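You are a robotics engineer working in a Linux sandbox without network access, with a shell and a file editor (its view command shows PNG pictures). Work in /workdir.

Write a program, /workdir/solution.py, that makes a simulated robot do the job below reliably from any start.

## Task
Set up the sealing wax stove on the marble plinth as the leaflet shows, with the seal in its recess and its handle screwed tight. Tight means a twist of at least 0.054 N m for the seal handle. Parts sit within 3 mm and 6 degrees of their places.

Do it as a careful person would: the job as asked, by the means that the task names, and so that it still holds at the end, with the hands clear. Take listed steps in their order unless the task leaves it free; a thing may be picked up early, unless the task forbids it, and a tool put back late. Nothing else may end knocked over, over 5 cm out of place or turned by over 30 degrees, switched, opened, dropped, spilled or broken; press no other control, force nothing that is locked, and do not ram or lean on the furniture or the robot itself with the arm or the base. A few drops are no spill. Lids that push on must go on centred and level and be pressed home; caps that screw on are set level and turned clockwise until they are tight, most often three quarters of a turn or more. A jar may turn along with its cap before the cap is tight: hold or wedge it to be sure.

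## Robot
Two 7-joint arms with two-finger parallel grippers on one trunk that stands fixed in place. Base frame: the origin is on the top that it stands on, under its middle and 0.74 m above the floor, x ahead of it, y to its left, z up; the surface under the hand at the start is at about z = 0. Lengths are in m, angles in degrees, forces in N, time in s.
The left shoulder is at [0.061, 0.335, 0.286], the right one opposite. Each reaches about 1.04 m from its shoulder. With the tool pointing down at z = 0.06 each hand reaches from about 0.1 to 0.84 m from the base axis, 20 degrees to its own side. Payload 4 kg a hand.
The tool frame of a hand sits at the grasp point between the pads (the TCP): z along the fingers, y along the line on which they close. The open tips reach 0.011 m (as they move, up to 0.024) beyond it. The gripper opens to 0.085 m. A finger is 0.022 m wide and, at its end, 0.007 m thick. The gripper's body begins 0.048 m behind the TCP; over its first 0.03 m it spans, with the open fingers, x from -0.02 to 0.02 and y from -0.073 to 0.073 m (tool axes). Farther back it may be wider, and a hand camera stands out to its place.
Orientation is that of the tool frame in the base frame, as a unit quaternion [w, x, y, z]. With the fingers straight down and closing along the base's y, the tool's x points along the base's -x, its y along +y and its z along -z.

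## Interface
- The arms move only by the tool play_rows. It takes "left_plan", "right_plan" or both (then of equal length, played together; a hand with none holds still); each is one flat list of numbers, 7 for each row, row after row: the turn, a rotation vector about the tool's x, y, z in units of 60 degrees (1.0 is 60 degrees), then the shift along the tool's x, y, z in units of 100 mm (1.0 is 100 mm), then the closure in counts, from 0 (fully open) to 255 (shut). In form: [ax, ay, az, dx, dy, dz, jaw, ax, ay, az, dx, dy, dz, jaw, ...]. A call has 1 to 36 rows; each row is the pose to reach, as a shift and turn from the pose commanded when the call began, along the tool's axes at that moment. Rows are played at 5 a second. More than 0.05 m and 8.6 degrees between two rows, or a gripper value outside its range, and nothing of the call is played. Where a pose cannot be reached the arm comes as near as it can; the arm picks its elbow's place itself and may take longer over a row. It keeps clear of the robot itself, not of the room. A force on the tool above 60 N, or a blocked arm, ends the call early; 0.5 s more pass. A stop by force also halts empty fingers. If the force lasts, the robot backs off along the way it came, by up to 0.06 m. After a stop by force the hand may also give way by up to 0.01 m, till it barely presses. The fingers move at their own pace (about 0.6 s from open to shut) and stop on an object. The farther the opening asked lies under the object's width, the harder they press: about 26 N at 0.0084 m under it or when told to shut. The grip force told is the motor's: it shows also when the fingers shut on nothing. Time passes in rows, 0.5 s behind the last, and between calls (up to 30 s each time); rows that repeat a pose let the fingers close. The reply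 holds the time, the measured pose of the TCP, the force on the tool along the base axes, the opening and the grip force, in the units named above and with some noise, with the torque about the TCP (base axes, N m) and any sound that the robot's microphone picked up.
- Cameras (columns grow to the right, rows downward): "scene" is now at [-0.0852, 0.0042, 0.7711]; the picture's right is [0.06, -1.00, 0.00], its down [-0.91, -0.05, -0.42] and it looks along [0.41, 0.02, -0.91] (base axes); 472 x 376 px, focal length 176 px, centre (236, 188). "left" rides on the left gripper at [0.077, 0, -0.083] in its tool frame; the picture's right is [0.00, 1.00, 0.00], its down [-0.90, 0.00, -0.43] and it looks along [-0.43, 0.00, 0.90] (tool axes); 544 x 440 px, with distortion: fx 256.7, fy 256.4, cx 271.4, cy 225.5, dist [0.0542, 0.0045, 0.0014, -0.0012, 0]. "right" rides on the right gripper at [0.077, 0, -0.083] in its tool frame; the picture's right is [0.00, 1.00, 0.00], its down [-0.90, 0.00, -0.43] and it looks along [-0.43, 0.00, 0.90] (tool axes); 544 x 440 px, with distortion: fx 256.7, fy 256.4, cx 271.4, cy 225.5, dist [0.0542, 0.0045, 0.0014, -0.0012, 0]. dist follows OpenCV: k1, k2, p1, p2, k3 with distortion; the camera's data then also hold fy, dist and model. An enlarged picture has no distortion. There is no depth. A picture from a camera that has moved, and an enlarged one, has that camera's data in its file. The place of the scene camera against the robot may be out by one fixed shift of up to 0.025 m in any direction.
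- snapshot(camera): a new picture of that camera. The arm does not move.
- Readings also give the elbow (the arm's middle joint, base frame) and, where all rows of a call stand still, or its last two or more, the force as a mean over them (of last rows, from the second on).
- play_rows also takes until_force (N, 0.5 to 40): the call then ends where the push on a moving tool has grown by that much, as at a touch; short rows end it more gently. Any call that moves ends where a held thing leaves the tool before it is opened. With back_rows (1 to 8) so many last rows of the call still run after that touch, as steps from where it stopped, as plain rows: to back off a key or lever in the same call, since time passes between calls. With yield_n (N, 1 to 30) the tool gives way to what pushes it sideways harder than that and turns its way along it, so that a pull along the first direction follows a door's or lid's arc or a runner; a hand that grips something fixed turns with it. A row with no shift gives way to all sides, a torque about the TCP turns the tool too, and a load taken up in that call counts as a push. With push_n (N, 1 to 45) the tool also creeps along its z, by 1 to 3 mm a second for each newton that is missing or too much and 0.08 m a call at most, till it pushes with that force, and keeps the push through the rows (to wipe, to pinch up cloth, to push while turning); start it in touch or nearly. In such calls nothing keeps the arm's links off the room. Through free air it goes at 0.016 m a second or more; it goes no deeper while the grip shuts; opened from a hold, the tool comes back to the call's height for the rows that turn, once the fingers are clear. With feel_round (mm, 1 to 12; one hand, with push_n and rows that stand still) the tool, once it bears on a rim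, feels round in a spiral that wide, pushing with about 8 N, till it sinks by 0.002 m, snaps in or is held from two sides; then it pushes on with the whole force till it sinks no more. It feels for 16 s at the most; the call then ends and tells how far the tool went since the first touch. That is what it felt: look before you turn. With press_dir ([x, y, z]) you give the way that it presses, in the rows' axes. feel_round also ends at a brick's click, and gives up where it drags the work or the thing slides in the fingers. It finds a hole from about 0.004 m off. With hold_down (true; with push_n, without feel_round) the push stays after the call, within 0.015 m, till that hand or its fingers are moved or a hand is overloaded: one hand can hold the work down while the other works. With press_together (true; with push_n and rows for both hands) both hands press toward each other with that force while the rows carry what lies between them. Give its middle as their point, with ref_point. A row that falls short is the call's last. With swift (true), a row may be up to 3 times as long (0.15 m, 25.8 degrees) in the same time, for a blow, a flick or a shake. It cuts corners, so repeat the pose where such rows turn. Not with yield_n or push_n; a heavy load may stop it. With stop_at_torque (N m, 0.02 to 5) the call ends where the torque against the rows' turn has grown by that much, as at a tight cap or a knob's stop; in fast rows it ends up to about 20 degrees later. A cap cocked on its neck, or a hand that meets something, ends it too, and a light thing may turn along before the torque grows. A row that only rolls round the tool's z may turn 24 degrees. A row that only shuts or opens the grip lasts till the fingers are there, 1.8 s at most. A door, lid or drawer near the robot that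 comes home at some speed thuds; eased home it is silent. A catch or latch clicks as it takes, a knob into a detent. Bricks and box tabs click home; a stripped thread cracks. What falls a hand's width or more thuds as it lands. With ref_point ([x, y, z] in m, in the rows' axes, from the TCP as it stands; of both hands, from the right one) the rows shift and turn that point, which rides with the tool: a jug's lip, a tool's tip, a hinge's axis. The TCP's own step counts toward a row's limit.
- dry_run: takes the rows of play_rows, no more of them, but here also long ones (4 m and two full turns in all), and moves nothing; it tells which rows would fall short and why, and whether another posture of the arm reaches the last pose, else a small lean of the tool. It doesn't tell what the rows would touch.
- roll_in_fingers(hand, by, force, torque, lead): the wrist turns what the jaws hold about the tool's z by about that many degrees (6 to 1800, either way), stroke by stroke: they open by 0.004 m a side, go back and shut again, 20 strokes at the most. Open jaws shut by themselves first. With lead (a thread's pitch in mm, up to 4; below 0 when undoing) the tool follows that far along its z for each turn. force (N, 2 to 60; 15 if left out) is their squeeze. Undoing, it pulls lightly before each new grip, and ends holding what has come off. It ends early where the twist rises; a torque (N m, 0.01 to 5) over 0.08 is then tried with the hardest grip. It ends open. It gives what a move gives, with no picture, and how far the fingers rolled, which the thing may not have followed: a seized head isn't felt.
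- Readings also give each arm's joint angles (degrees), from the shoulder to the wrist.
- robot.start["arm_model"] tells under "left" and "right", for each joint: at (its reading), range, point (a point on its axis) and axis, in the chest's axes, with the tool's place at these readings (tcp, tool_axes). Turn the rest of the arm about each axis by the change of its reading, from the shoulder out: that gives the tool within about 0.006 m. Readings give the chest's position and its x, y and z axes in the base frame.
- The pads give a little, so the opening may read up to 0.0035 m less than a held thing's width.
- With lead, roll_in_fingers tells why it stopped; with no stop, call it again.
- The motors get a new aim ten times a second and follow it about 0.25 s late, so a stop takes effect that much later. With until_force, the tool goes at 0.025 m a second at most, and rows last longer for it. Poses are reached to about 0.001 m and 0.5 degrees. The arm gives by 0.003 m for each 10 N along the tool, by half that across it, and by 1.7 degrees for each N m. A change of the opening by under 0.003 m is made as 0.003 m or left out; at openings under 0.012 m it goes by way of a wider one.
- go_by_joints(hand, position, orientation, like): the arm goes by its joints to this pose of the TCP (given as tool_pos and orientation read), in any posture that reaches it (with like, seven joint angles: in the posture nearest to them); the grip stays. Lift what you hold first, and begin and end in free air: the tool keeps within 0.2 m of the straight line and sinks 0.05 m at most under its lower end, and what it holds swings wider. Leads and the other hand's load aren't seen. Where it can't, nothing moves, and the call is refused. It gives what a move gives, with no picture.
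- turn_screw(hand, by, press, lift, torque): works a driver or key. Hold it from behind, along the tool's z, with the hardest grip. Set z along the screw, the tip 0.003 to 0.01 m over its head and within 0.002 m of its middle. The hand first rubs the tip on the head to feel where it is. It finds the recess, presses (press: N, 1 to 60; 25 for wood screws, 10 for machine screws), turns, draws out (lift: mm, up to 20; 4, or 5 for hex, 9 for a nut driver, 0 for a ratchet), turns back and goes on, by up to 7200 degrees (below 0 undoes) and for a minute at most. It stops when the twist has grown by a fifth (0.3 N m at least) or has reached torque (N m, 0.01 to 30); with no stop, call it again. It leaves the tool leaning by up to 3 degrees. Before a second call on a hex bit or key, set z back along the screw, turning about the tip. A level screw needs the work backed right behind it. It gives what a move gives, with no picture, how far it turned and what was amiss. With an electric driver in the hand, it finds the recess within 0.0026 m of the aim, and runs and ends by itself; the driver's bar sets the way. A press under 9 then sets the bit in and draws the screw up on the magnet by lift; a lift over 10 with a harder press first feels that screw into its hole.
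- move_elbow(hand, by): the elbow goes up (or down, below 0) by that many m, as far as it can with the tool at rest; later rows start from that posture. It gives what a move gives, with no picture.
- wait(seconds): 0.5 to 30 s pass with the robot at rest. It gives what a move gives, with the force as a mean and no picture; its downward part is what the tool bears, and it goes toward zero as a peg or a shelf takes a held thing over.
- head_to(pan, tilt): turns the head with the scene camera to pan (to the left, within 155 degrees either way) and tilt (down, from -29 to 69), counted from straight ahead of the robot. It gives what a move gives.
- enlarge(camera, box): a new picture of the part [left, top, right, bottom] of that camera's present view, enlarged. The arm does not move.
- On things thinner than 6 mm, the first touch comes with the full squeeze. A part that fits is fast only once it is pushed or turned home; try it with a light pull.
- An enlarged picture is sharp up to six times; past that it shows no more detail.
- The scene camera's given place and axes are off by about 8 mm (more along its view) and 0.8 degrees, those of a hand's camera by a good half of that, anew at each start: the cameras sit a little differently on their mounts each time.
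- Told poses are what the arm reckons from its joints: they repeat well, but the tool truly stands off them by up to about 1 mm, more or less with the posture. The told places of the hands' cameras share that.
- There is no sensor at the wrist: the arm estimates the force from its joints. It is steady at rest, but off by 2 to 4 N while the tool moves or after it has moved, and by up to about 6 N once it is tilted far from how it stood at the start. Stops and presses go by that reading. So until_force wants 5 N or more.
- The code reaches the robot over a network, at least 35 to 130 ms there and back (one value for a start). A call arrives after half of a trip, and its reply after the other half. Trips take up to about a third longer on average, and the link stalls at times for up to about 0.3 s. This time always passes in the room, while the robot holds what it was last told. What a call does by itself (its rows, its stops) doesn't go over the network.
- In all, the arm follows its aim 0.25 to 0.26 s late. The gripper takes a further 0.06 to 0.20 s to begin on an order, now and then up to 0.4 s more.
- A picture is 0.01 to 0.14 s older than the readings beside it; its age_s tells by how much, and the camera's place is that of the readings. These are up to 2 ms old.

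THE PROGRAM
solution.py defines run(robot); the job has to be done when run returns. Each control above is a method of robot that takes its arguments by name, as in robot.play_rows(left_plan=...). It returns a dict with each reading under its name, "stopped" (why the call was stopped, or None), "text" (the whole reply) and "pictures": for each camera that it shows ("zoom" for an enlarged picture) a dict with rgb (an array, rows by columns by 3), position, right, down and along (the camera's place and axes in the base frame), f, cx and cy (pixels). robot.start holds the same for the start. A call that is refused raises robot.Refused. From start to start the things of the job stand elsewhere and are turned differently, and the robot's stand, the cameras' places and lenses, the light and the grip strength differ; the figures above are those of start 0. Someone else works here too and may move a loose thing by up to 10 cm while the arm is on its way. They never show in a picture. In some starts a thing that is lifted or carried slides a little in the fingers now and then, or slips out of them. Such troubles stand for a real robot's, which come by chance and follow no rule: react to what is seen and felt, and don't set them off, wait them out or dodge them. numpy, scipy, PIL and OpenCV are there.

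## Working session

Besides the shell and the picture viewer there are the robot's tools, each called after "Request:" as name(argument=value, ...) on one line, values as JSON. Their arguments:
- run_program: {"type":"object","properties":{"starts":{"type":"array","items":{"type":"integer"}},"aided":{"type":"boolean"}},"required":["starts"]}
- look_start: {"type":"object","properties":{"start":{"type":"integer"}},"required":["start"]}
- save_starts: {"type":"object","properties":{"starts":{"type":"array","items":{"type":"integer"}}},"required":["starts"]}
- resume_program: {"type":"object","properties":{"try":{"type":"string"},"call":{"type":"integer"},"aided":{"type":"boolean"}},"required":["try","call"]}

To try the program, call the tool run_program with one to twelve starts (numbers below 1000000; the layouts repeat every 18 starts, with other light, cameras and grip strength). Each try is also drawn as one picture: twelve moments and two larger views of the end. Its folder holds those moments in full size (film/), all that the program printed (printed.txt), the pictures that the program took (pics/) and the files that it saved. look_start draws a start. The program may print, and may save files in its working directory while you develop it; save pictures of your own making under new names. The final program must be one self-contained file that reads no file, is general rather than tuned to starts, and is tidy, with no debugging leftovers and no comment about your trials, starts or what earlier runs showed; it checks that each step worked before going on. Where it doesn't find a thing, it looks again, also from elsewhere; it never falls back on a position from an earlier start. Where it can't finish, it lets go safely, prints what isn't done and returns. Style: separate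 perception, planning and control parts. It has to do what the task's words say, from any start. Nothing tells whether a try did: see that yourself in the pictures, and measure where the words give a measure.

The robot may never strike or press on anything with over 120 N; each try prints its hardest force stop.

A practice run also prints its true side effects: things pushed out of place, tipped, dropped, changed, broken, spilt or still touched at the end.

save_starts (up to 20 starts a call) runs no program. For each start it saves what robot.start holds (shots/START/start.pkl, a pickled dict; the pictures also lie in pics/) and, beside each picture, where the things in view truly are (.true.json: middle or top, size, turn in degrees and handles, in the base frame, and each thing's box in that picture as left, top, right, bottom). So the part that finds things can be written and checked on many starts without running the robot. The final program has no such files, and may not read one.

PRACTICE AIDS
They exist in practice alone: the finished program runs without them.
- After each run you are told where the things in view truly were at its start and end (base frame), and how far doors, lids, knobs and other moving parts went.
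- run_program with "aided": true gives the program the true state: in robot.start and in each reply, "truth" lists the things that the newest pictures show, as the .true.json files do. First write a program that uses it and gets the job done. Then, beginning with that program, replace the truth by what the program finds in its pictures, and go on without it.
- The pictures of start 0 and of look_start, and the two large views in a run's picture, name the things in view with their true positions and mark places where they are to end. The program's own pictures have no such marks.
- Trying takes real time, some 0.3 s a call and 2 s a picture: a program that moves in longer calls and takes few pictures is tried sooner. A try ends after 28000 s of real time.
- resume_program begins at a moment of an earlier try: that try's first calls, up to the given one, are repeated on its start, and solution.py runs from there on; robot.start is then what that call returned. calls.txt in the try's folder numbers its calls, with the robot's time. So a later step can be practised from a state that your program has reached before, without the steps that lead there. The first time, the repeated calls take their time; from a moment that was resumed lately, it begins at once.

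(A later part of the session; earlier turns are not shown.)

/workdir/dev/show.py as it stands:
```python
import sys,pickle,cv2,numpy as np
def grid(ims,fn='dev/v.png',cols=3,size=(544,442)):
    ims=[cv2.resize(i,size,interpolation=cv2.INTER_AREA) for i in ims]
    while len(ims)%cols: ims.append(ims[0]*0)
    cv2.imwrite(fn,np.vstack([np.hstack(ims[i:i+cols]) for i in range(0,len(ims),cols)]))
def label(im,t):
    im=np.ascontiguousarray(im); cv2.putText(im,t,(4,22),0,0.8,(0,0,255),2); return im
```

```bash
cd /workdir && ls && ls dev && wc -l src/*.py && cat dev/sh2.py && cat dev/at.py
```

```text
dev
pics
runs
shots
solution.py
src
start0
a.py
a1.py
a2.py
a3.py
a4.py
a5.py
a6.py
a7.py
a8.py
a9.py
at.py
b1.py
b2.py
build.py
c1.py
cal11.npy
calls.py
d1.py
d2.py
d3.py
d4.py
d5.py
e1.py
e2.py
e3.py
e4.py
e5.py
e6.py
e7.py
e8.py
e9.py
ed.py
env.py
exp10.py
exp12.py
exp8.py
g1.png
g2.png
hooks.py
kin0.py
lib0.py
m1.py
m2.py
m3.py
m4.py
m5.py
m6.py
near.py
par.sh
rec.py
replay.py
resume.py
scene0.pkl
scene1.pkl
scene10.pkl
scene11.pkl
scene12.pkl
scene13.pkl
scene14.pkl
scene2.pkl
scene3.pkl
scene5.pkl
scene6.pkl
scene7.pkl
sh2.py
sheet.py
show.py
t1.py
t2.py
t3.py
t4.py
t5.py
t6.py
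t7.py
t8.py
t9.py
tr.sh
u1.py
u2.py
u3.py
u4.py
u5.py
u6.py
u7.py
v.png
v0.png
v1.png
v2.png
w1.py
w2.py
w3.py
w4.py
w5.py
w6.py
x1.py
x2.py
x3.py
x4.py
x5.py
x6.py
x7.py
x8.py
x9.py
y1.py
y2.py
y3.py
y4.py
y5.py
y6.py
y7.py
y8.py
z1.py
z2.py
   417 src/10_geometry.py
   295 src/20_perception.py
   230 src/25_scene.py
   540 src/30_planning.py
   216 src/40_control.py
   395 src/50_job.py
  2093 total
"""python sh2.py RUN:pic,pic RUN:pic ..."""
import sys,glob,cv2
from show import *
ims=[]
for a in sys.argv[1:]:
    run,ks=a.split(':'); run=run.replace('_','_start'); fs=sorted(glob.glob(f'/workdir/runs/{run}/pics/*_zoom.png'))
    ims+=[label(cv2.imread(fs[int(k)-1]),f"{a.split(':')[0]}:{k}") for k in ks.split(',')]
grid(ims,'/workdir/dev/v.png',cols=4 if len(ims)>6 else 3,size=(400,325) if len(ims)>6 else (544,442))
"""state(run, call): the run's own program replayed up to that call; gives (module, builder). Cached states hold plain data."""
import replay,pickle,os,sys
from env import *
from rec import shots
SH={v.name:v for v in vars(S).values() if isinstance(v,Shape)}
def state(run,call):
    f=f'/tmp/state_{run}_{call}.pkl'
    if not os.path.exists(f):
        keep=sys.modules['sol']; m=replay.module(run); B=[]; init=m.Builder.__init__
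        m.Builder.__init__=lambda s,r:(init(s,r),B.append(s))[0]
        replay.play(m,run,call); b=B[0]; sys.modules['sol']=keep
        T=b.scene.things+[t for t in [b.plinth,*b.steps] if t not in b.scene.things]
        pickle.dump(dict(board=b.scene.board.pose,leaflet=(b.scene.leaflet.shape.solids[0].half,b.scene.leaflet.shape.solids[0].frame,b.scene.leaflet.pose),things=[(t.shape.name,t.pose,t in b.scene.things,t in b.seated) for t in T],
            arms={a.side:dict(q=a.joints,mount=a.camera.mount,blue=a.camera.blue,load=T.index(a.load) if a.load else None,grip=a.grip and tuple(a.grip)) for a in b.arms}),open(f,'wb'))
    d=pickle.load(open(f,'rb')); sc=Scene(); sc.board=Thing(BOARD,d['board']); h,fr,lp=d['leaflet']; sc.leaflet=Thing(Shape('leaflet',[Block(WHITE,h*2/MM,fr)]),lp)
    T=[Thing(SH[n],p) for n,p,k,s in d['things']]; sc.things=[t for t,r in zip(T,d['things']) if r[2]]
    P=shots(run)
    class L:
        def __getitem__(s,k): p=P[k]; a=d['arms'][p['side']]; return View(p['pic'],Camera(a['mount'],a['blue']),p['tool'],p['gap'])
    return sc,T,d['arms'],L(),P
```

```bash
cd /workdir && cat src/30_planning.py
```

```text
# ======================================================================================
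# Planning: what the arms reach, how to hold a part, where to put it, and the way there
# ======================================================================================

SHOULDERS = {"left": np.array([0.061, 0.335, 0.286]), "right": np.array([0.061, -0.335, 0.286])}
TABLE_HALVES = {"left": np.array([0.20, 0.16, 0.0]), "right": np.array([0.20, -0.21, 0.0])}
UPPER_ARM, FOREARM, WRIST_TO_TOOL = 0.421, 0.3144, 0.3095
FINGER_PLAY = 9  # mm that the jaws open wider than a part
STAND_OFF = at(0, 0, -70)  # where the hand waits before a grasp and after it
ROW_SHIFT, ROW_TURN = 0.04, 8.0
SWIVELS = (0, -25, 25, -50, 50)  # of the elbow from its highest place, about the line from shoulder to wrist
LINK_RADIUS, LONGEST_HOP = 0.048, 75
# What a travelling hand keeps clear of everything. A loaded one goes lower, so that a fall is short.
ROOM, CARRYING_ROOM, NUDGING_ROOM, LEAST_ROOM = 20 * MM, 10 * MM, 4 * MM, 3 * MM
LIFTS = np.r_[0:100:8, 100:300:20] * MM
BLOCKED = 1e4  # what a way without room costs
BULGES = (0, 0.05, -0.05, 0.11, -0.11, 0.18, -0.18)  # by which a way may swing out sideways

MAST = Shape("mast", [Round(DARK, [(0, 51), (60, 51), (70, 45), (800, 45)]),
                      Block(DARK, (300, 200, 800), at(-130, 0, 400))])
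TRUNK = Shape("trunk", MAST.solids + [Round(WHITE, [(0, 46), (340, 46)], shift(shoulder * [1, 1, 0]))
                                      for shoulder in SHOULDERS.values()])

# The pads close on point, where the part is width wide; their tips reach one of bites beyond it
# and one of offsets to the side (all mm). They close across its z, unless it is held lengthwise.
Hold = namedtuple("Hold", "point width bites offsets cost lengthwise", defaults=[(0,), 0, False])
# The part sinks by depth into its seat and is pressed on by up to press (both mm), with the tool
# leaning by lean at most. Between two grasps it can be set down on the board at any of tilts, each at its cost.
Handling = namedtuple("Handling", "holds depth press lean tilts")
HANDLING = {
    TEA_LIGHT: Handling([Hold((0, 0, 8), 38, (6, 1, -1), (0, 5, -5)), Hold((0, 0, 8), 16, (4, -6), (0,), 4, True)],
                        5, 3, 15, {0: 0, 15: 2, 90: 11, 180: 25}),
    PILLAR: Handling([Hold((0, 0, z), 12, (10, 4, 1), cost=cost) for z, cost in ((45, 0), (21, 0.2), (55, 1), (11, 1))]
                     + [Hold((0, 0, z), 6, (4, 2), (0, 6, -6), 4) for z in (3.5, 62.5)]
                     + [Hold((0, 0, 33), 66, (4, 2), (0, 7, -7), 5, True)],
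                     9, 3, 62, {90: 0, 0: 15}),
    PLATE: Handling([Hold((0, 0, 4), 58, (7, 2), (0, 12, -12))], 9, 3, 15, {0: 0}),
    SPOON: Handling([Hold((x, 0, 8.7), 12, (6, 3.5), (0, 7, -7), cost) for x, cost in ((-58, 0), (-68, 0.4), (-78, 1))],
                    9, -1.5, 25, {0: 0, 45: 4, 70: 6, 169: 20}),
    HEAD: Handling([Hold((0, 0, 7), 24, (5, 2, -1), (0, 4, -4))], 6, 3, 15, {0: 0, 15: 2, 30: 4, 90: 11, 125: 16}),
    HANDLE: Handling([Hold((0, 0, 57), 29, (10, 6), (0, 5, -5)), Hold((0, 0, 7), 19, (6, 4), (0, 5, -5), 2),
                      Hold((0, 0, 37.5), 75, (6, 3), (0, 5, -5), 6, True)],
                     4, 3, 3, {0: 0, 84: 10}),
}

Posture = namedtuple("Posture", "joints cost")
Stance = namedtuple("Stance", "points axes tool")  # where the joints and the tool are
Grip = namedtuple("Grip", "pose width")  # the tool's pose in the part's frame, and the part's width in mm
Transfer = namedtuple("Transfer", "side grip goal")
Nudge = namedtuple("Nudge", "side start end")  # two poses of the tool


def lean_of(tools):
    return angle_between(tools[..., :3, 2], -Z)


def raised(pose, height):
    return shift(height * Z) @ pose


def angle_about(axis, a, b):
    return np.degrees(np.arctan2((np.cross(a, b) * axis).sum(-1), (a * b).sum(-1)))


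def posture(side, tools, swivel):
    """Rough joint angles for these tool poses, and a cost that grows towards the arm's limits, to infinity."""
    pointing, shoulder = tools[..., :3, 2], SHOULDERS[side]
    to_wrist = tools[..., :3, 3] - WRIST_TO_TOOL * pointing - shoulder
    stretch, along = length(to_wrist)[..., None], unit(to_wrist)
    hinge = unit(np.cross(Z, along))
    outward = np.cos(np.radians(swivel)) * np.cross(along, hinge) + np.sin(np.radians(swivel)) * hinge
    cosine = np.clip((UPPER_ARM ** 2 - FOREARM ** 2 + stretch ** 2) / (2 * stretch * UPPER_ARM), -1, 1)
    upper = cosine * along + np.sqrt(1 - cosine ** 2) * outward
    fore = unit(to_wrist - UPPER_ARM * upper)
    elbow_axis, wrist_axis = np.cross(outward, along), unit(np.cross(fore, pointing))
    shoulder_axis = unit(np.cross(Z, upper))
    shoulder_axis *= np.where((shoulder_axis * elbow_axis).sum(-1) < 0, -1, 1)[..., None]
    sense = np.sign(shoulder[1])
    joints = [sense * angle_about(Z, shoulder_axis, Y), angle_about(shoulder_axis, Z, upper),
              sense * angle_about(upper, shoulder_axis, elbow_axis), angle_between(upper, fore),
              sense * angle_about(fore, elbow_axis, wrist_axis), angle_between(fore, pointing),
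              sense * angle_about(pointing, wrist_axis, -tools[..., :3, 1])]
    elbow = shoulder + UPPER_ARM * upper
    from_mast = MAST.distance(np.array([elbow - 0.12 * upper, elbow, elbow + 0.15 * fore, elbow + 0.3 * fore])).min(0)
    cost = (lean_of(tools) / 40) ** 2 + (swivel / 60) ** 2
    for value, easy, limit in ((abs(joints[0]), 110, 168), (joints[1], 10, -15), (abs(joints[2]), 45, 120),
                               (joints[3], 135, 143), (joints[3], 84, 36), (abs(joints[4]), 60, 160),
                               (joints[5], 90, 112), (joints[5], 35, 12), (abs(joints[6]), 105, 168),
                               (from_mast, 0.12, 0.07)):
        share = np.maximum((value - easy) / (limit - easy), 0)
        cost += np.where(share > 1, np.inf, 2 * share ** 2)
    return Posture(np.stack(joints, -1), cost)


def easiest(side, tools, *nearby):
    """The posture for each tool pose whose swivel does best for it and the nearby poses together."""
    postures = [[posture(side, poses, swivel) for poses in (tools, *nearby)] for swivel in SWIVELS]
    joints = np.array([row[0].joints for row in postures])
    costs = np.array([[each.cost for each in row] for row in postures]).mean(1)
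    return Posture(np.take_along_axis(joints, costs.argmin(0)[None, ..., None], 0)[0], costs.min(0))


def journey(before, after):
    """A rough cost of moving an arm between two sets of joint angles."""
    return abs(after - before).max(-1) / 200


class Chain:
    """An arm's joints, as the robot describes them."""

    def __init__(self, model, chest):
        self.angles, self.limits = np.array(model["at"]), np.array(model["range"])
        self.points, self.axes = np.add(model["point"], chest), unit(np.array(model["axis"]))
        self.tool = shift(np.add(model["tcp"], chest)) @ turn(rotation_vector(np.transpose(model["tool_axes"])))

    def stance(self, joints):
        pose, points, axes = np.eye(4), [], []
        for point, axis, change in zip(self.points, self.axes, joints - self.angles):
            points.append(carry(pose, point))
            axes.append(pose[:3, :3] @ axis)
            pose = pose @ turn_about(point, axis, change)
        return Stance(np.array(points), np.array(axes), pose @ self.tool)

    def solve(self, target, joints):
        """The joint angles near these that bring the tool to the target; None if there are none."""
        for _ in range(12):
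            points, axes, tool = self.stance(joints)
            error = np.r_[(target - tool)[:3, 3], 0.3 * np.radians(rotation_vector(target @ inverse(tool)))]
            if length(error) < 0.02 * MM:
                return joints if (abs(joints - self.limits.mean(1)) < np.ptp(self.limits, axis=1) / 2).all() else None
            slopes = np.c_[np.cross(axes, tool[:3, 3] - points), 0.3 * axes]
            joints = joints + np.degrees(slopes @ np.linalg.solve(slopes.T @ slopes + 1e-4 * np.eye(6), error))
        return None

    def spine(self, joints):
        """Points along the middle of the upper arm and the forearm."""
        shoulder, elbow, wrist = self.stance(joints).points[[1, 3, 5]]
        return np.vstack([np.linspace(shoulder, elbow, 9)[3:], np.linspace(elbow, wrist, 7)[1:]])

    def links(self, joints):
        """The upper arm and the forearm, as things in another arm's way."""
        corners = self.stance(joints).points[[1, 3, 5]]
        for start, end in zip(corners, corners[1:]):
            radius, reach = LINK_RADIUS / MM, length(end - start) / MM
            link = Shape("link", [Round(WHITE, [(-radius, radius), (reach + radius, radius)])])
            yield Thing(link, shift(start) @ turn(*aligning(Z, end - start)))


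def hand_points(tool, gap_mm):
    """Points on the hand, and the margin that each wants: the farther from the tips, the more."""
    skin = hand(gap_mm).skin
    return carry(tool, skin), 0.06 * (skin[:, 2].max() - skin[:, 2])


def obstacles(scene, *left_out):
    fixed = [scene.board, scene.leaflet] if scene.board else []
    return [Thing(TRUNK, np.eye(4))] + fixed + scene.others(*left_out)


def clearance(things, points, margins=0.0, enough=ROOM):
    """How far each set of points stays from the table and the things, beyond the margins; enough at most."""
    margins, flat = np.broadcast_to(margins, points.shape[:-1]), points.reshape(-1, 3)
    gaps, reach = np.minimum(points[..., 2] - margins, enough), enough + margins.max()
    least, most = flat.min(0), flat.max(0)
    for thing in things:
        corners = carry(thing.pose, thing.shape.corners)
        low, high = corners.min(0) - reach, corners.max(0) + reach
        if (low < most).all() and (least < high).all():
            near = ((low < points) & (points < high)).all(-1)
            gaps[near] = np.minimum(gaps[near], thing.distance(points[near]) - margins[near])
    return gaps.min(-1)


def crowding(things, tool, width):
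    """The cost of coming to this pose and closing the hand there: infinite where it would run into something."""
    least = np.inf
    for pose, gap_mm in ((tool, width + FINGER_PLAY), (tool, width), (tool @ STAND_OFF, width + FINGER_PLAY)):
        least = min(least, clearance(things, *hand_points(pose, gap_mm)))
        if least < -1.5 * MM:
            return np.inf
    return 2 * np.exp((0.5 - least / MM) / 1.5)


def hand_frames(thing, hold):
    """The ways to turn a hand for the hold, in the thing's frame: the jaws about level, the fingers pointing down."""
    order, up = thing.shape.order, thing.pose[2, :3]
    first = Y if order else unit(np.cross(up if abs(up[2]) < 0.95 else thing.pose[0, :3], Z))
    across = [carry(turn(Z, spin), first) for spin in range(0, 360, {0: 15, 1: 180, 4: 90}[order])]
    for closing in (Z, -Z) if hold.lengthwise else across:
        if abs(closing @ up) < 0.5:
            down, frame = unit(closing * (closing @ up) - up), at(*hold.point)
            frame[:3, :3] = np.c_[np.cross(closing, down), closing, down]
            yield frame


def grasps(thing):
    """The grips in which the thing can be taken from above, and their costs."""
    grips, costs = [], []
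    for hold in HANDLING[thing.shape].holds:
        frames = np.reshape(list(hand_frames(thing, hold)), (-1, 4, 4))
        for lean, bite, offset in product(range(-60, 61, 10), hold.bites, hold.offsets):
            approach = turn(Y, lean) @ at(offset, 0, bite - tip_reach(hold.width * MM) / MM)
            grips += [Grip(pose, hold.width) for pose in frames @ approach]
            costs += [hold.cost + 0.08 * (hold.bites[0] - bite) + 1.5 * (bite < 0) + 0.05 * abs(offset)] * len(frames)
    behind_fingers = [max(0, -carry(inverse(grip.pose), thing.shape.middle)[0]) for grip in grips]
    return grips, np.array(costs) + 40 * np.array(behind_fingers)


@dataclass
class Goals:
    """Poses to bring a part to, their costs, and how far the tool may lean there."""
    poses: np.ndarray
    costs: np.ndarray
    lean: float = 70.0


def seat_goals(shape, seat):
    poses = np.array([seat @ turn(Z, spin) for spin in range(0, 360, 360 // shape.order if shape.order else 15)])
    poses = np.vstack([poses, poses @ shape.end_for_end]) if shape.reversible else poses
    return Goals(poses, np.zeros(len(poses)), HANDLING[shape].lean)


def open_places(scene, thing, count=5):
    """Places on the board with room all round for the hand, near the thing and the plinth."""
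    grid = product(span(-0.10, 0.06, 0.02), span(-0.36, 0.36, 0.02), [BOARD_TOP + 8 * MM])
    places = carry(scene.board.pose, np.array(list(grid)))
    others = scene.others(thing)
    room = np.min([other.distance(places) for other in others], 0) - thing.shape.radius
    tools = np.array([shift(place + 0.06 * Z) @ turn(X, 180) for place in places])
    costs = np.minimum(*(easiest(side, tools).cost for side in SHOULDERS)) + np.exp((0.04 - room) / 0.012)
    for anchor in [thing] + [other for other in others if other.shape is PLINTH]:
        costs += 2 * length(places - anchor.middle)
    chosen = []
    for k in np.argsort(costs):
        if len(chosen) < count and room[k] > 0.012 and all(length(places[k] - place) > 0.07 for place, _ in chosen):
            chosen.append((places[k], costs[k]))
    return chosen


def regrasp_strain(pose):
    """How hard it is to come at a lying thing from between above and its top, so as to set it upright."""
    axis, tilt = aligning(Z, pose[:3, 2])
    slanted = shift(pose[:3, 3]) @ turn(axis, min(tilt / 2, 48))
    tools = np.array([slanted @ turn(Z, heading(pose[:3, 2]) + yaw) @ turn(X, 180) for yaw in (0, 180)])
    return min(6, *(easiest(side, tools).cost.min() for side in SHOULDERS))


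def tipped(pose, axis, tilt):
    """The pose turned, chiefly about the level axis, till its z is so far from upright."""
    rough = turn(axis, tilt - angle_between(pose[:3, 2], Z)) @ pose
    return turn(*aligning(rough[:3, 2], carry(turn(axis, tilt), Z))) @ rough


def staging_goals(scene, thing, tool=None):
    """Poses on the open board in which the thing can wait for another grasp; the more upright the better.

    tool is the pose of the hand that has it already. At a pinch, that sets it down as it is.
    """
    shape, (axis, tilt) = thing.shape, aligning(Z, thing.pose[:3, 2])
    axes, tilts = [axis], HANDLING[shape].tilts
    if abs(tilt - 90) > 72 and not shape.order:  # it stands on an end, and may be tipped to any side
        axes = [X] if tool is None else [unit(tool[:3, 1] * [sign, sign, 0]) for sign in (1, -1)]
    rests = [(tipped(thing.pose, axis, new), price) for axis, (new, price) in product(axes, tilts.items())
             if new < tilt + 14 or shape.reversible or tool is not None]
    rests += [] if tool is None else [(thing.pose, 40)]
    poses, costs = [], []
    for (place, cost), (pose, price) in product(open_places(scene, thing), rests):
        rest = Thing(shape, pose)
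        centred = shift([*-rest.middle[:2], -rest.bottom]) @ pose
        for yaw in range(0, 360, 30):
            poses.append(shift([*place[:2], BOARD_TOP]) @ turn(Z, yaw) @ centred)
            costs.append(cost + price + (regrasp_strain(poses[-1]) if pose[2, 2] < 0.7 else 0))
    return Goals(np.reshape(poses, (-1, 4, 4)), np.array(costs))


@lru_cache(maxsize=None)
def hand_corners(gap_mm):
    skin = hand(gap_mm).skin
    return skin[ConvexHull(skin).vertices].astype(np.float32)


def transfers(scene, thing, goals, arms, held=None):
    """Ways to bring the thing to one of the goals, the best first.

    arms maps each side that may do it to its joint angles; held is the grip if it has the thing already.
    """
    things, known = obstacles(scene, thing), {}
    grips, grip_costs = ([held], 0) if held else grasps(thing)
    if not grips or not len(goals.poses):
        return

    def crowded(tool, width):
        key = (width, *np.round(tool[:3] * [50, 50, 50, 2000]).ravel())
        if key not in known:
            known[key] = crowding(things, tool, width)
        return known[key]

    poses = np.array([grip.pose for grip in grips])
    picks, puts = thing.pose @ poses, goals.poses[:, None] @ poses
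    possible, widths = lean_of(puts) <= goals.lean, np.array([grip.width for grip in grips])
    for width in set(widths.tolist()):
        tools = puts[chosen := possible & (widths == width)]
        lowest = (tools[:, 2, :3].astype(np.float32) @ hand_corners(width).T).min(1) + tools[:, 2, 3]
        possible[chosen] = lowest > BOARD_TOP
    possible = np.nonzero(possible)
    costs = np.full((len(arms), *puts.shape[:2]), np.inf)
    for k, (side, joints) in enumerate(arms.items()):
        pick, put = (easiest(side, tools, tools @ STAND_OFF) for tools in (picks, puts[possible]))
        costs[k][possible] = put.cost + journey(pick.joints[possible[1]], put.joints)
        costs[k] += goals.costs[:, None] + grip_costs
        if not held:
            costs[k] += pick.cost + 2 * journey(joints, pick.joints)
    pick_checked, put_checked = np.full(len(grips), bool(held)), np.zeros(puts.shape[:2], bool)
    while len(known) < 2000:
        arm, goal, grasp = np.unravel_index(costs.argmin(), costs.shape)
        width = grips[grasp].width
        if np.isinf(costs[arm, goal, grasp]):
            return
        if not pick_checked[grasp]:
            fits = thing.distance(hand_points(picks[grasp], width + FINGER_PLAY)[0]).min() > 2 * MM
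            costs[:, :, grasp] += crowded(picks[grasp], width) if fits else np.inf
            pick_checked[grasp] = True
        elif not put_checked[goal, grasp]:
            costs[:, goal, grasp] += crowded(puts[goal, grasp], width)
            put_checked[goal, grasp] = True
        else:
            yield Transfer(list(arms)[arm], grips[grasp], goals.poses[goal])
            alike = effort(puts[goal, grasp], puts) if held else effort(picks[grasp], picks)
            costs[arm] = np.where(alike < 0.05, np.inf, costs[arm])
            costs[arm, length((goals.poses - goals.poses[goal])[:, :3, 3]) < 0.07] += 5 * bool(held)


def slideways(scene, thing):
    """The headings and distances by which the thing can be slid, each with the cost of where it ends."""
    things, skin = obstacles(scene, thing), carry(raised(thing.pose, 2 * MM), thing.shape.skin)
    walls = [other for other in things if other is not scene.board]
    along_wall = heading(min(walls, key=lambda wall: wall.distance(skin).min()).pose[:3, 0])
    least = min(0, clearance(things, skin)) - MM
    for yaw, distance in product(along_wall + np.arange(0, 360, 15), (0.02, 0.04, 0.07)):
        track = skin + np.linspace(0, distance, 8)[:, None, None] * carry(turn(Z, yaw), X)
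        if clearance(things, track).min() > least and scene.on_table(track[-1]).all():
            room = min(wall.distance(track[-1]).min() for wall in walls)
            fall = scene.floors(thing.middle) - scene.floors(track[-1].mean(0))
            yield yaw, distance, 12 * np.exp(-room / 0.015) + 20 * distance + 150 * max(0, fall)


def nudges(scene, thing):
    """Ways to push the thing out of a tight place with the shut fingers, the best first."""
    def pushes_only_it(start, end):
        def track(to):
            return np.array([hand_points(pose, 0)[0] for pose in line(start, to, 7 * MM)])

        points, margins = hand_points(start, 0)
        return (clearance(things + [thing], points, margins) > NUDGING_ROOM
                and thing.distance(track(end)).min() < -3.5 * MM
                and all(clearance(things, track(to), margins).min() > NUDGING_ROOM for to in (end, start @ STAND_OFF)))

    things, options = obstacles(scene, thing), []
    tips = np.array([turn(Z, spin) @ turn(X, 180) @ turn(Y, lean) @ shift(-tip_reach(0) * Z)
                     for spin, lean in product(range(0, 360, 90), (0, -25, 25, -45, 45))])
    tips[:, 2, 3] -= [carry(tip, hand_corners(0))[:, 2].min() for tip in tips]
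    for yaw, distance, cost in slideways(scene, thing):
        lane = shift([*thing.middle[:2], thing.bottom]) @ turn(Z, yaw)
        x, y, z = carry(inverse(lane) @ thing.pose, thing.shape.skin).T / MM
        for aside, height in product((0, -5, 5, -10, 10), (5, 12)):
            if (met := (abs(y - aside) < 11) & (z > height + 2)).any():
                starts = lane @ at(x[met].min() - 22, aside, height) @ tips
                ends = shift((distance + 11 * MM) * lane[:3, 0]) @ starts
                for side in SHOULDERS:
                    costs = easiest(side, starts, ends, starts @ STAND_OFF).cost + cost + 0.1 * (abs(aside) + height)
                    options += [(costs[k], Nudge(side, starts[k], ends[k])) for k in np.nonzero(costs < np.inf)[0]]
    options.sort(key=lambda option: option[0])
    return (nudge for _, nudge in options if pushes_only_it(nudge.start, nudge.end))


def effort(a, b):
    """A rough cost of moving the tool between two poses."""
    cosine = ((a[..., :3, :3] * b[..., :3, :3]).sum((-1, -2)) - 1) / 2
    return np.arccos(np.clip(cosine, -1, 1)) / 6 + length(a[..., :3, 3] - b[..., :3, 3])


def apart(a, b):
    """The distance and the angle between two poses."""
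    return length(a[:3, 3] - b[:3, 3]), length(rotation_vector(inverse(a) @ b))


def line(start, end, step=ROW_SHIFT):
    """The poses of a straight move, one for each row."""
    distance, angle = apart(start, end)
    turning = rotation_vector(inverse(start) @ end)
    count = max(1, int(np.ceil(max(distance / step, angle / ROW_TURN))))
    return [shift((end - start)[:3, 3] * share) @ start @ turn(turning, share)
            for share in np.arange(1, count + 1) / count]


class Router:
    """Finds ways for one arm, with its hand and its load, among the things."""

    def __init__(self, chain, things, gap_mm, load=None):
        """load: the points of what the hand holds, in the tool's frame."""
        self.chain, self.things, self.loaded = chain, things, load is not None
        self.room = CARRYING_ROOM if self.loaded else ROOM
        self.points, self.margins = (column[::3] for column in hand_points(np.eye(4), gap_mm))
        if self.loaded:
            self.points, self.margins = np.vstack([self.points, load]), np.r_[self.margins, np.zeros(len(load))]

    def tools(self, joints):
        return np.array([self.chain.stance(each).tool for each in joints])

    def gaps(self, tools):
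        points = self.points @ tools[:, :3, :3].transpose(0, 2, 1) + tools[:, None, :3, 3]
        return clearance(self.things, points, self.margins, self.room)

    def route(self, here, end, headroom):
        """The joint angles to go by from here to end, or None if there is no clear way."""
        here = np.clip(here, *(self.chain.limits + [3, -3]).T)
        stations = np.linspace(here, end, 3 + int(length((end - here) * [1, 1, 1, 1, 0.6, 0.6, 0.25]) / 2.5))
        direct, ways = self.tools(stations), []
        for bulge in BULGES:
            tools, first, last = self.bent(direct, bulge)
            if cells := self.course(self.cramp(tools, direct), first, last, headroom):
                stops, levels = np.transpose(cells)
                tools = tools[stops]
                tools[:, 2, 3] += LIFTS[levels]
                lack = self.room - self.gaps(tools)
                cost = tools[:, 2, 3].mean() + 0.15 * abs(bulge) + 3 * lack.max() + 10 * lack.mean()
                ways.append((cost, tools, stations[stops]))
                if not self.loaded and lack.max() < self.room / 2:
                    break
        for _, tools, near in sorted(ways, key=lambda way: way[0]):
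            path = [self.chain.solve(tool, joints) for tool, joints in zip(tools, near)]
            if all(joints is not None for joints in path) and self.links_clear(path):
                return self.hops(np.array(path))
        return None

    def bent(self, direct, bulge):
        """The poses swung out sideways, and with a load lowered to the lower end; the levels of the two ends."""
        tools, ends = direct.copy(), direct[[0, -1], :3, 3]
        sideways = unit(np.cross(Z, ends[1] - ends[0]))
        tools[:, :3, 3] += np.outer(np.sin(np.linspace(0, np.pi, len(tools))), bulge * sideways)
        if not self.loaded:
            return tools, 0, 0
        levels = abs(LIFTS[:, None] - ends[:, 2] + ends[:, 2].min()).argmin(0)
        tools[:, 2, 3] = np.linspace(*(ends[:, 2] - LIFTS[levels]), len(tools))
        return tools, *levels

    def cramp(self, tools, direct):
        """What the lack of room costs for each pose at each level of LIFTS."""
        first, last = self.gaps(direct[[0, -1]])
        gain = (0.7 * np.arange(len(tools)) - 1) * MM  # a way from a cramped end may take a while to get clear
        least = np.minimum(LEAST_ROOM, np.minimum(first + gain, last + gain[::-1]))
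        gaps = np.array([self.gaps(raised(tools, lift)) for lift in LIFTS])
        return np.where(gaps > least, 12 * (self.room - gaps), BLOCKED).T

    @staticmethod
    def course(cramp, first, last, headroom):
        """The cheapest course from the first level to the last, as (pose, level) cells; none if it is blocked.

        It rises before it moves on and sinks after, and only where both poses have room for that.
        """
        stops = [0, *range(len(cramp)), len(cramp) - 1]
        totals, origins = np.where(np.arange(len(LIFTS)) == first, 0, BLOCKED), []
        for a, b in zip(stops, stops[1:]):
            passage = np.cumsum(np.maximum(cramp[a], cramp[b]) + 0.002)
            options = totals[:, None] + abs(passage[:, None] - passage)
            origins.append(options.argmin(0))
            totals = options.min(0) + cramp[b] + abs(LIFTS - headroom)
        cells, level = [], last
        for a, b, origin in reversed(list(zip(stops, stops[1:], origins))):
            before = origin[level]
            cells += [(b, level)] + [(a, k) for k in range(level, before, -1)]
            cells += [(b, k) for k in range(level, before + 1)]
            level = before
        return list(dict.fromkeys([(0, first)] + cells[::-1])) if totals[last] < BLOCKED else []

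    def links_clear(self, path):
        spines = np.array([self.chain.spine(joints) for joints in path])
        gaps = clearance(self.things, spines, LINK_RADIUS)
        return gaps.min() > min(2 * LEAST_ROOM, gaps[0] - MM, gaps[-1] - MM)

    def hops(self, path):
        """A few of the path's joint angles, between which the arm may go straight without losing room or height."""
        if len(path) < 3:
            return [path[-1]]
        planned, straight = self.tools(path), self.tools(np.linspace(path[0], path[-1], len(path)))
        astray = (straight - planned)[:, :3, 3]
        too_high = self.loaded and astray[:, 2].max() > 15 * MM
        too_near = (self.gaps(straight) < self.gaps(planned) - 2 * MM).any()
        if not too_high and not too_near and abs(path[-1] - path[0])[:6].max() < LONGEST_HOP:
            return [path[-1]]
        split = 1 + length(astray[1:-1]).argmax() if too_high or too_near else len(path) // 2
        return self.hops(path[:split + 1]) + self.hops(path[split:])


def end_postures(chain, side, here, target, then):
    """Joint angles at the target, the best first, from which the poses in then are in reach as well."""
    options = [posture(side, np.array([target, *then]), swivel) for swivel in SWIVELS]
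    for cost, joints in sorted(((cost.mean() + journey(here, joints[0]), joints[0]) for joints, cost in options),
                               key=lambda option: option[0]):
        if np.isfinite(cost) and (joints := chain.solve(target, joints)) is not None:
            yield joints


def vantage(point, height, yaw=0.0, lean=0.0):
    """The tool pose that puts the camera so high, looking at point from the side given by yaw."""
    tool = turn(Z, yaw) @ turn(Y, lean) @ turn(X, 180)
    camera = tool @ CAMERA_MOUNT
    eye = point + camera[:3, 2] * (height - point[2]) / camera[2, 2]
    return shift(eye - camera[:3, 3]) @ tool


def vantages(sides, point, height, yaws, leans):
    """For each yaw that can be had, the arm and the tool pose that look at point most easily.

    sides is called for the arms to choose from, the handier one first.
    """
    for yaw in yaws:
        order = sides()
        side, tool = min(((side, vantage(point, height, yaw, lean)) for side, lean in product(order, leans)),
                         key=lambda option: easiest(*option).cost + 1.5 * order.index(option[0]))
        if np.isfinite(easiest(side, tool).cost):
            yield side, tool


def lookouts(sides, point):
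    """Where to search the table from: over the point first, then over each quarter, from one side after another."""
    quarters = [*TABLE_HALVES.values(), np.array([0.20, 0.55, 0]), np.array([0.20, -0.58, 0])]
    aims = [point * [1, 1, 0]] + sorted(quarters, key=lambda aim: length(aim - point))
    for yaw, aim in product((0, 90, -90, 180), aims):
        yield from vantages(sides, aim, 0.40, [yaw], (-12, 7))


def parking(side, joints):
    """Where an arm waits at its side of the table, turned so that it gets there soon."""
    place = shift([0.30, 0.58 * np.sign(SHOULDERS[side][1]), 0.22])
    tools = np.array([place @ turn(Z, yaw) @ turn(X, 180) for yaw in range(0, 360, 30)])
    postures = easiest(side, tools)
    return tools[(postures.cost + journey(joints, postures.joints)).argmin()]
```

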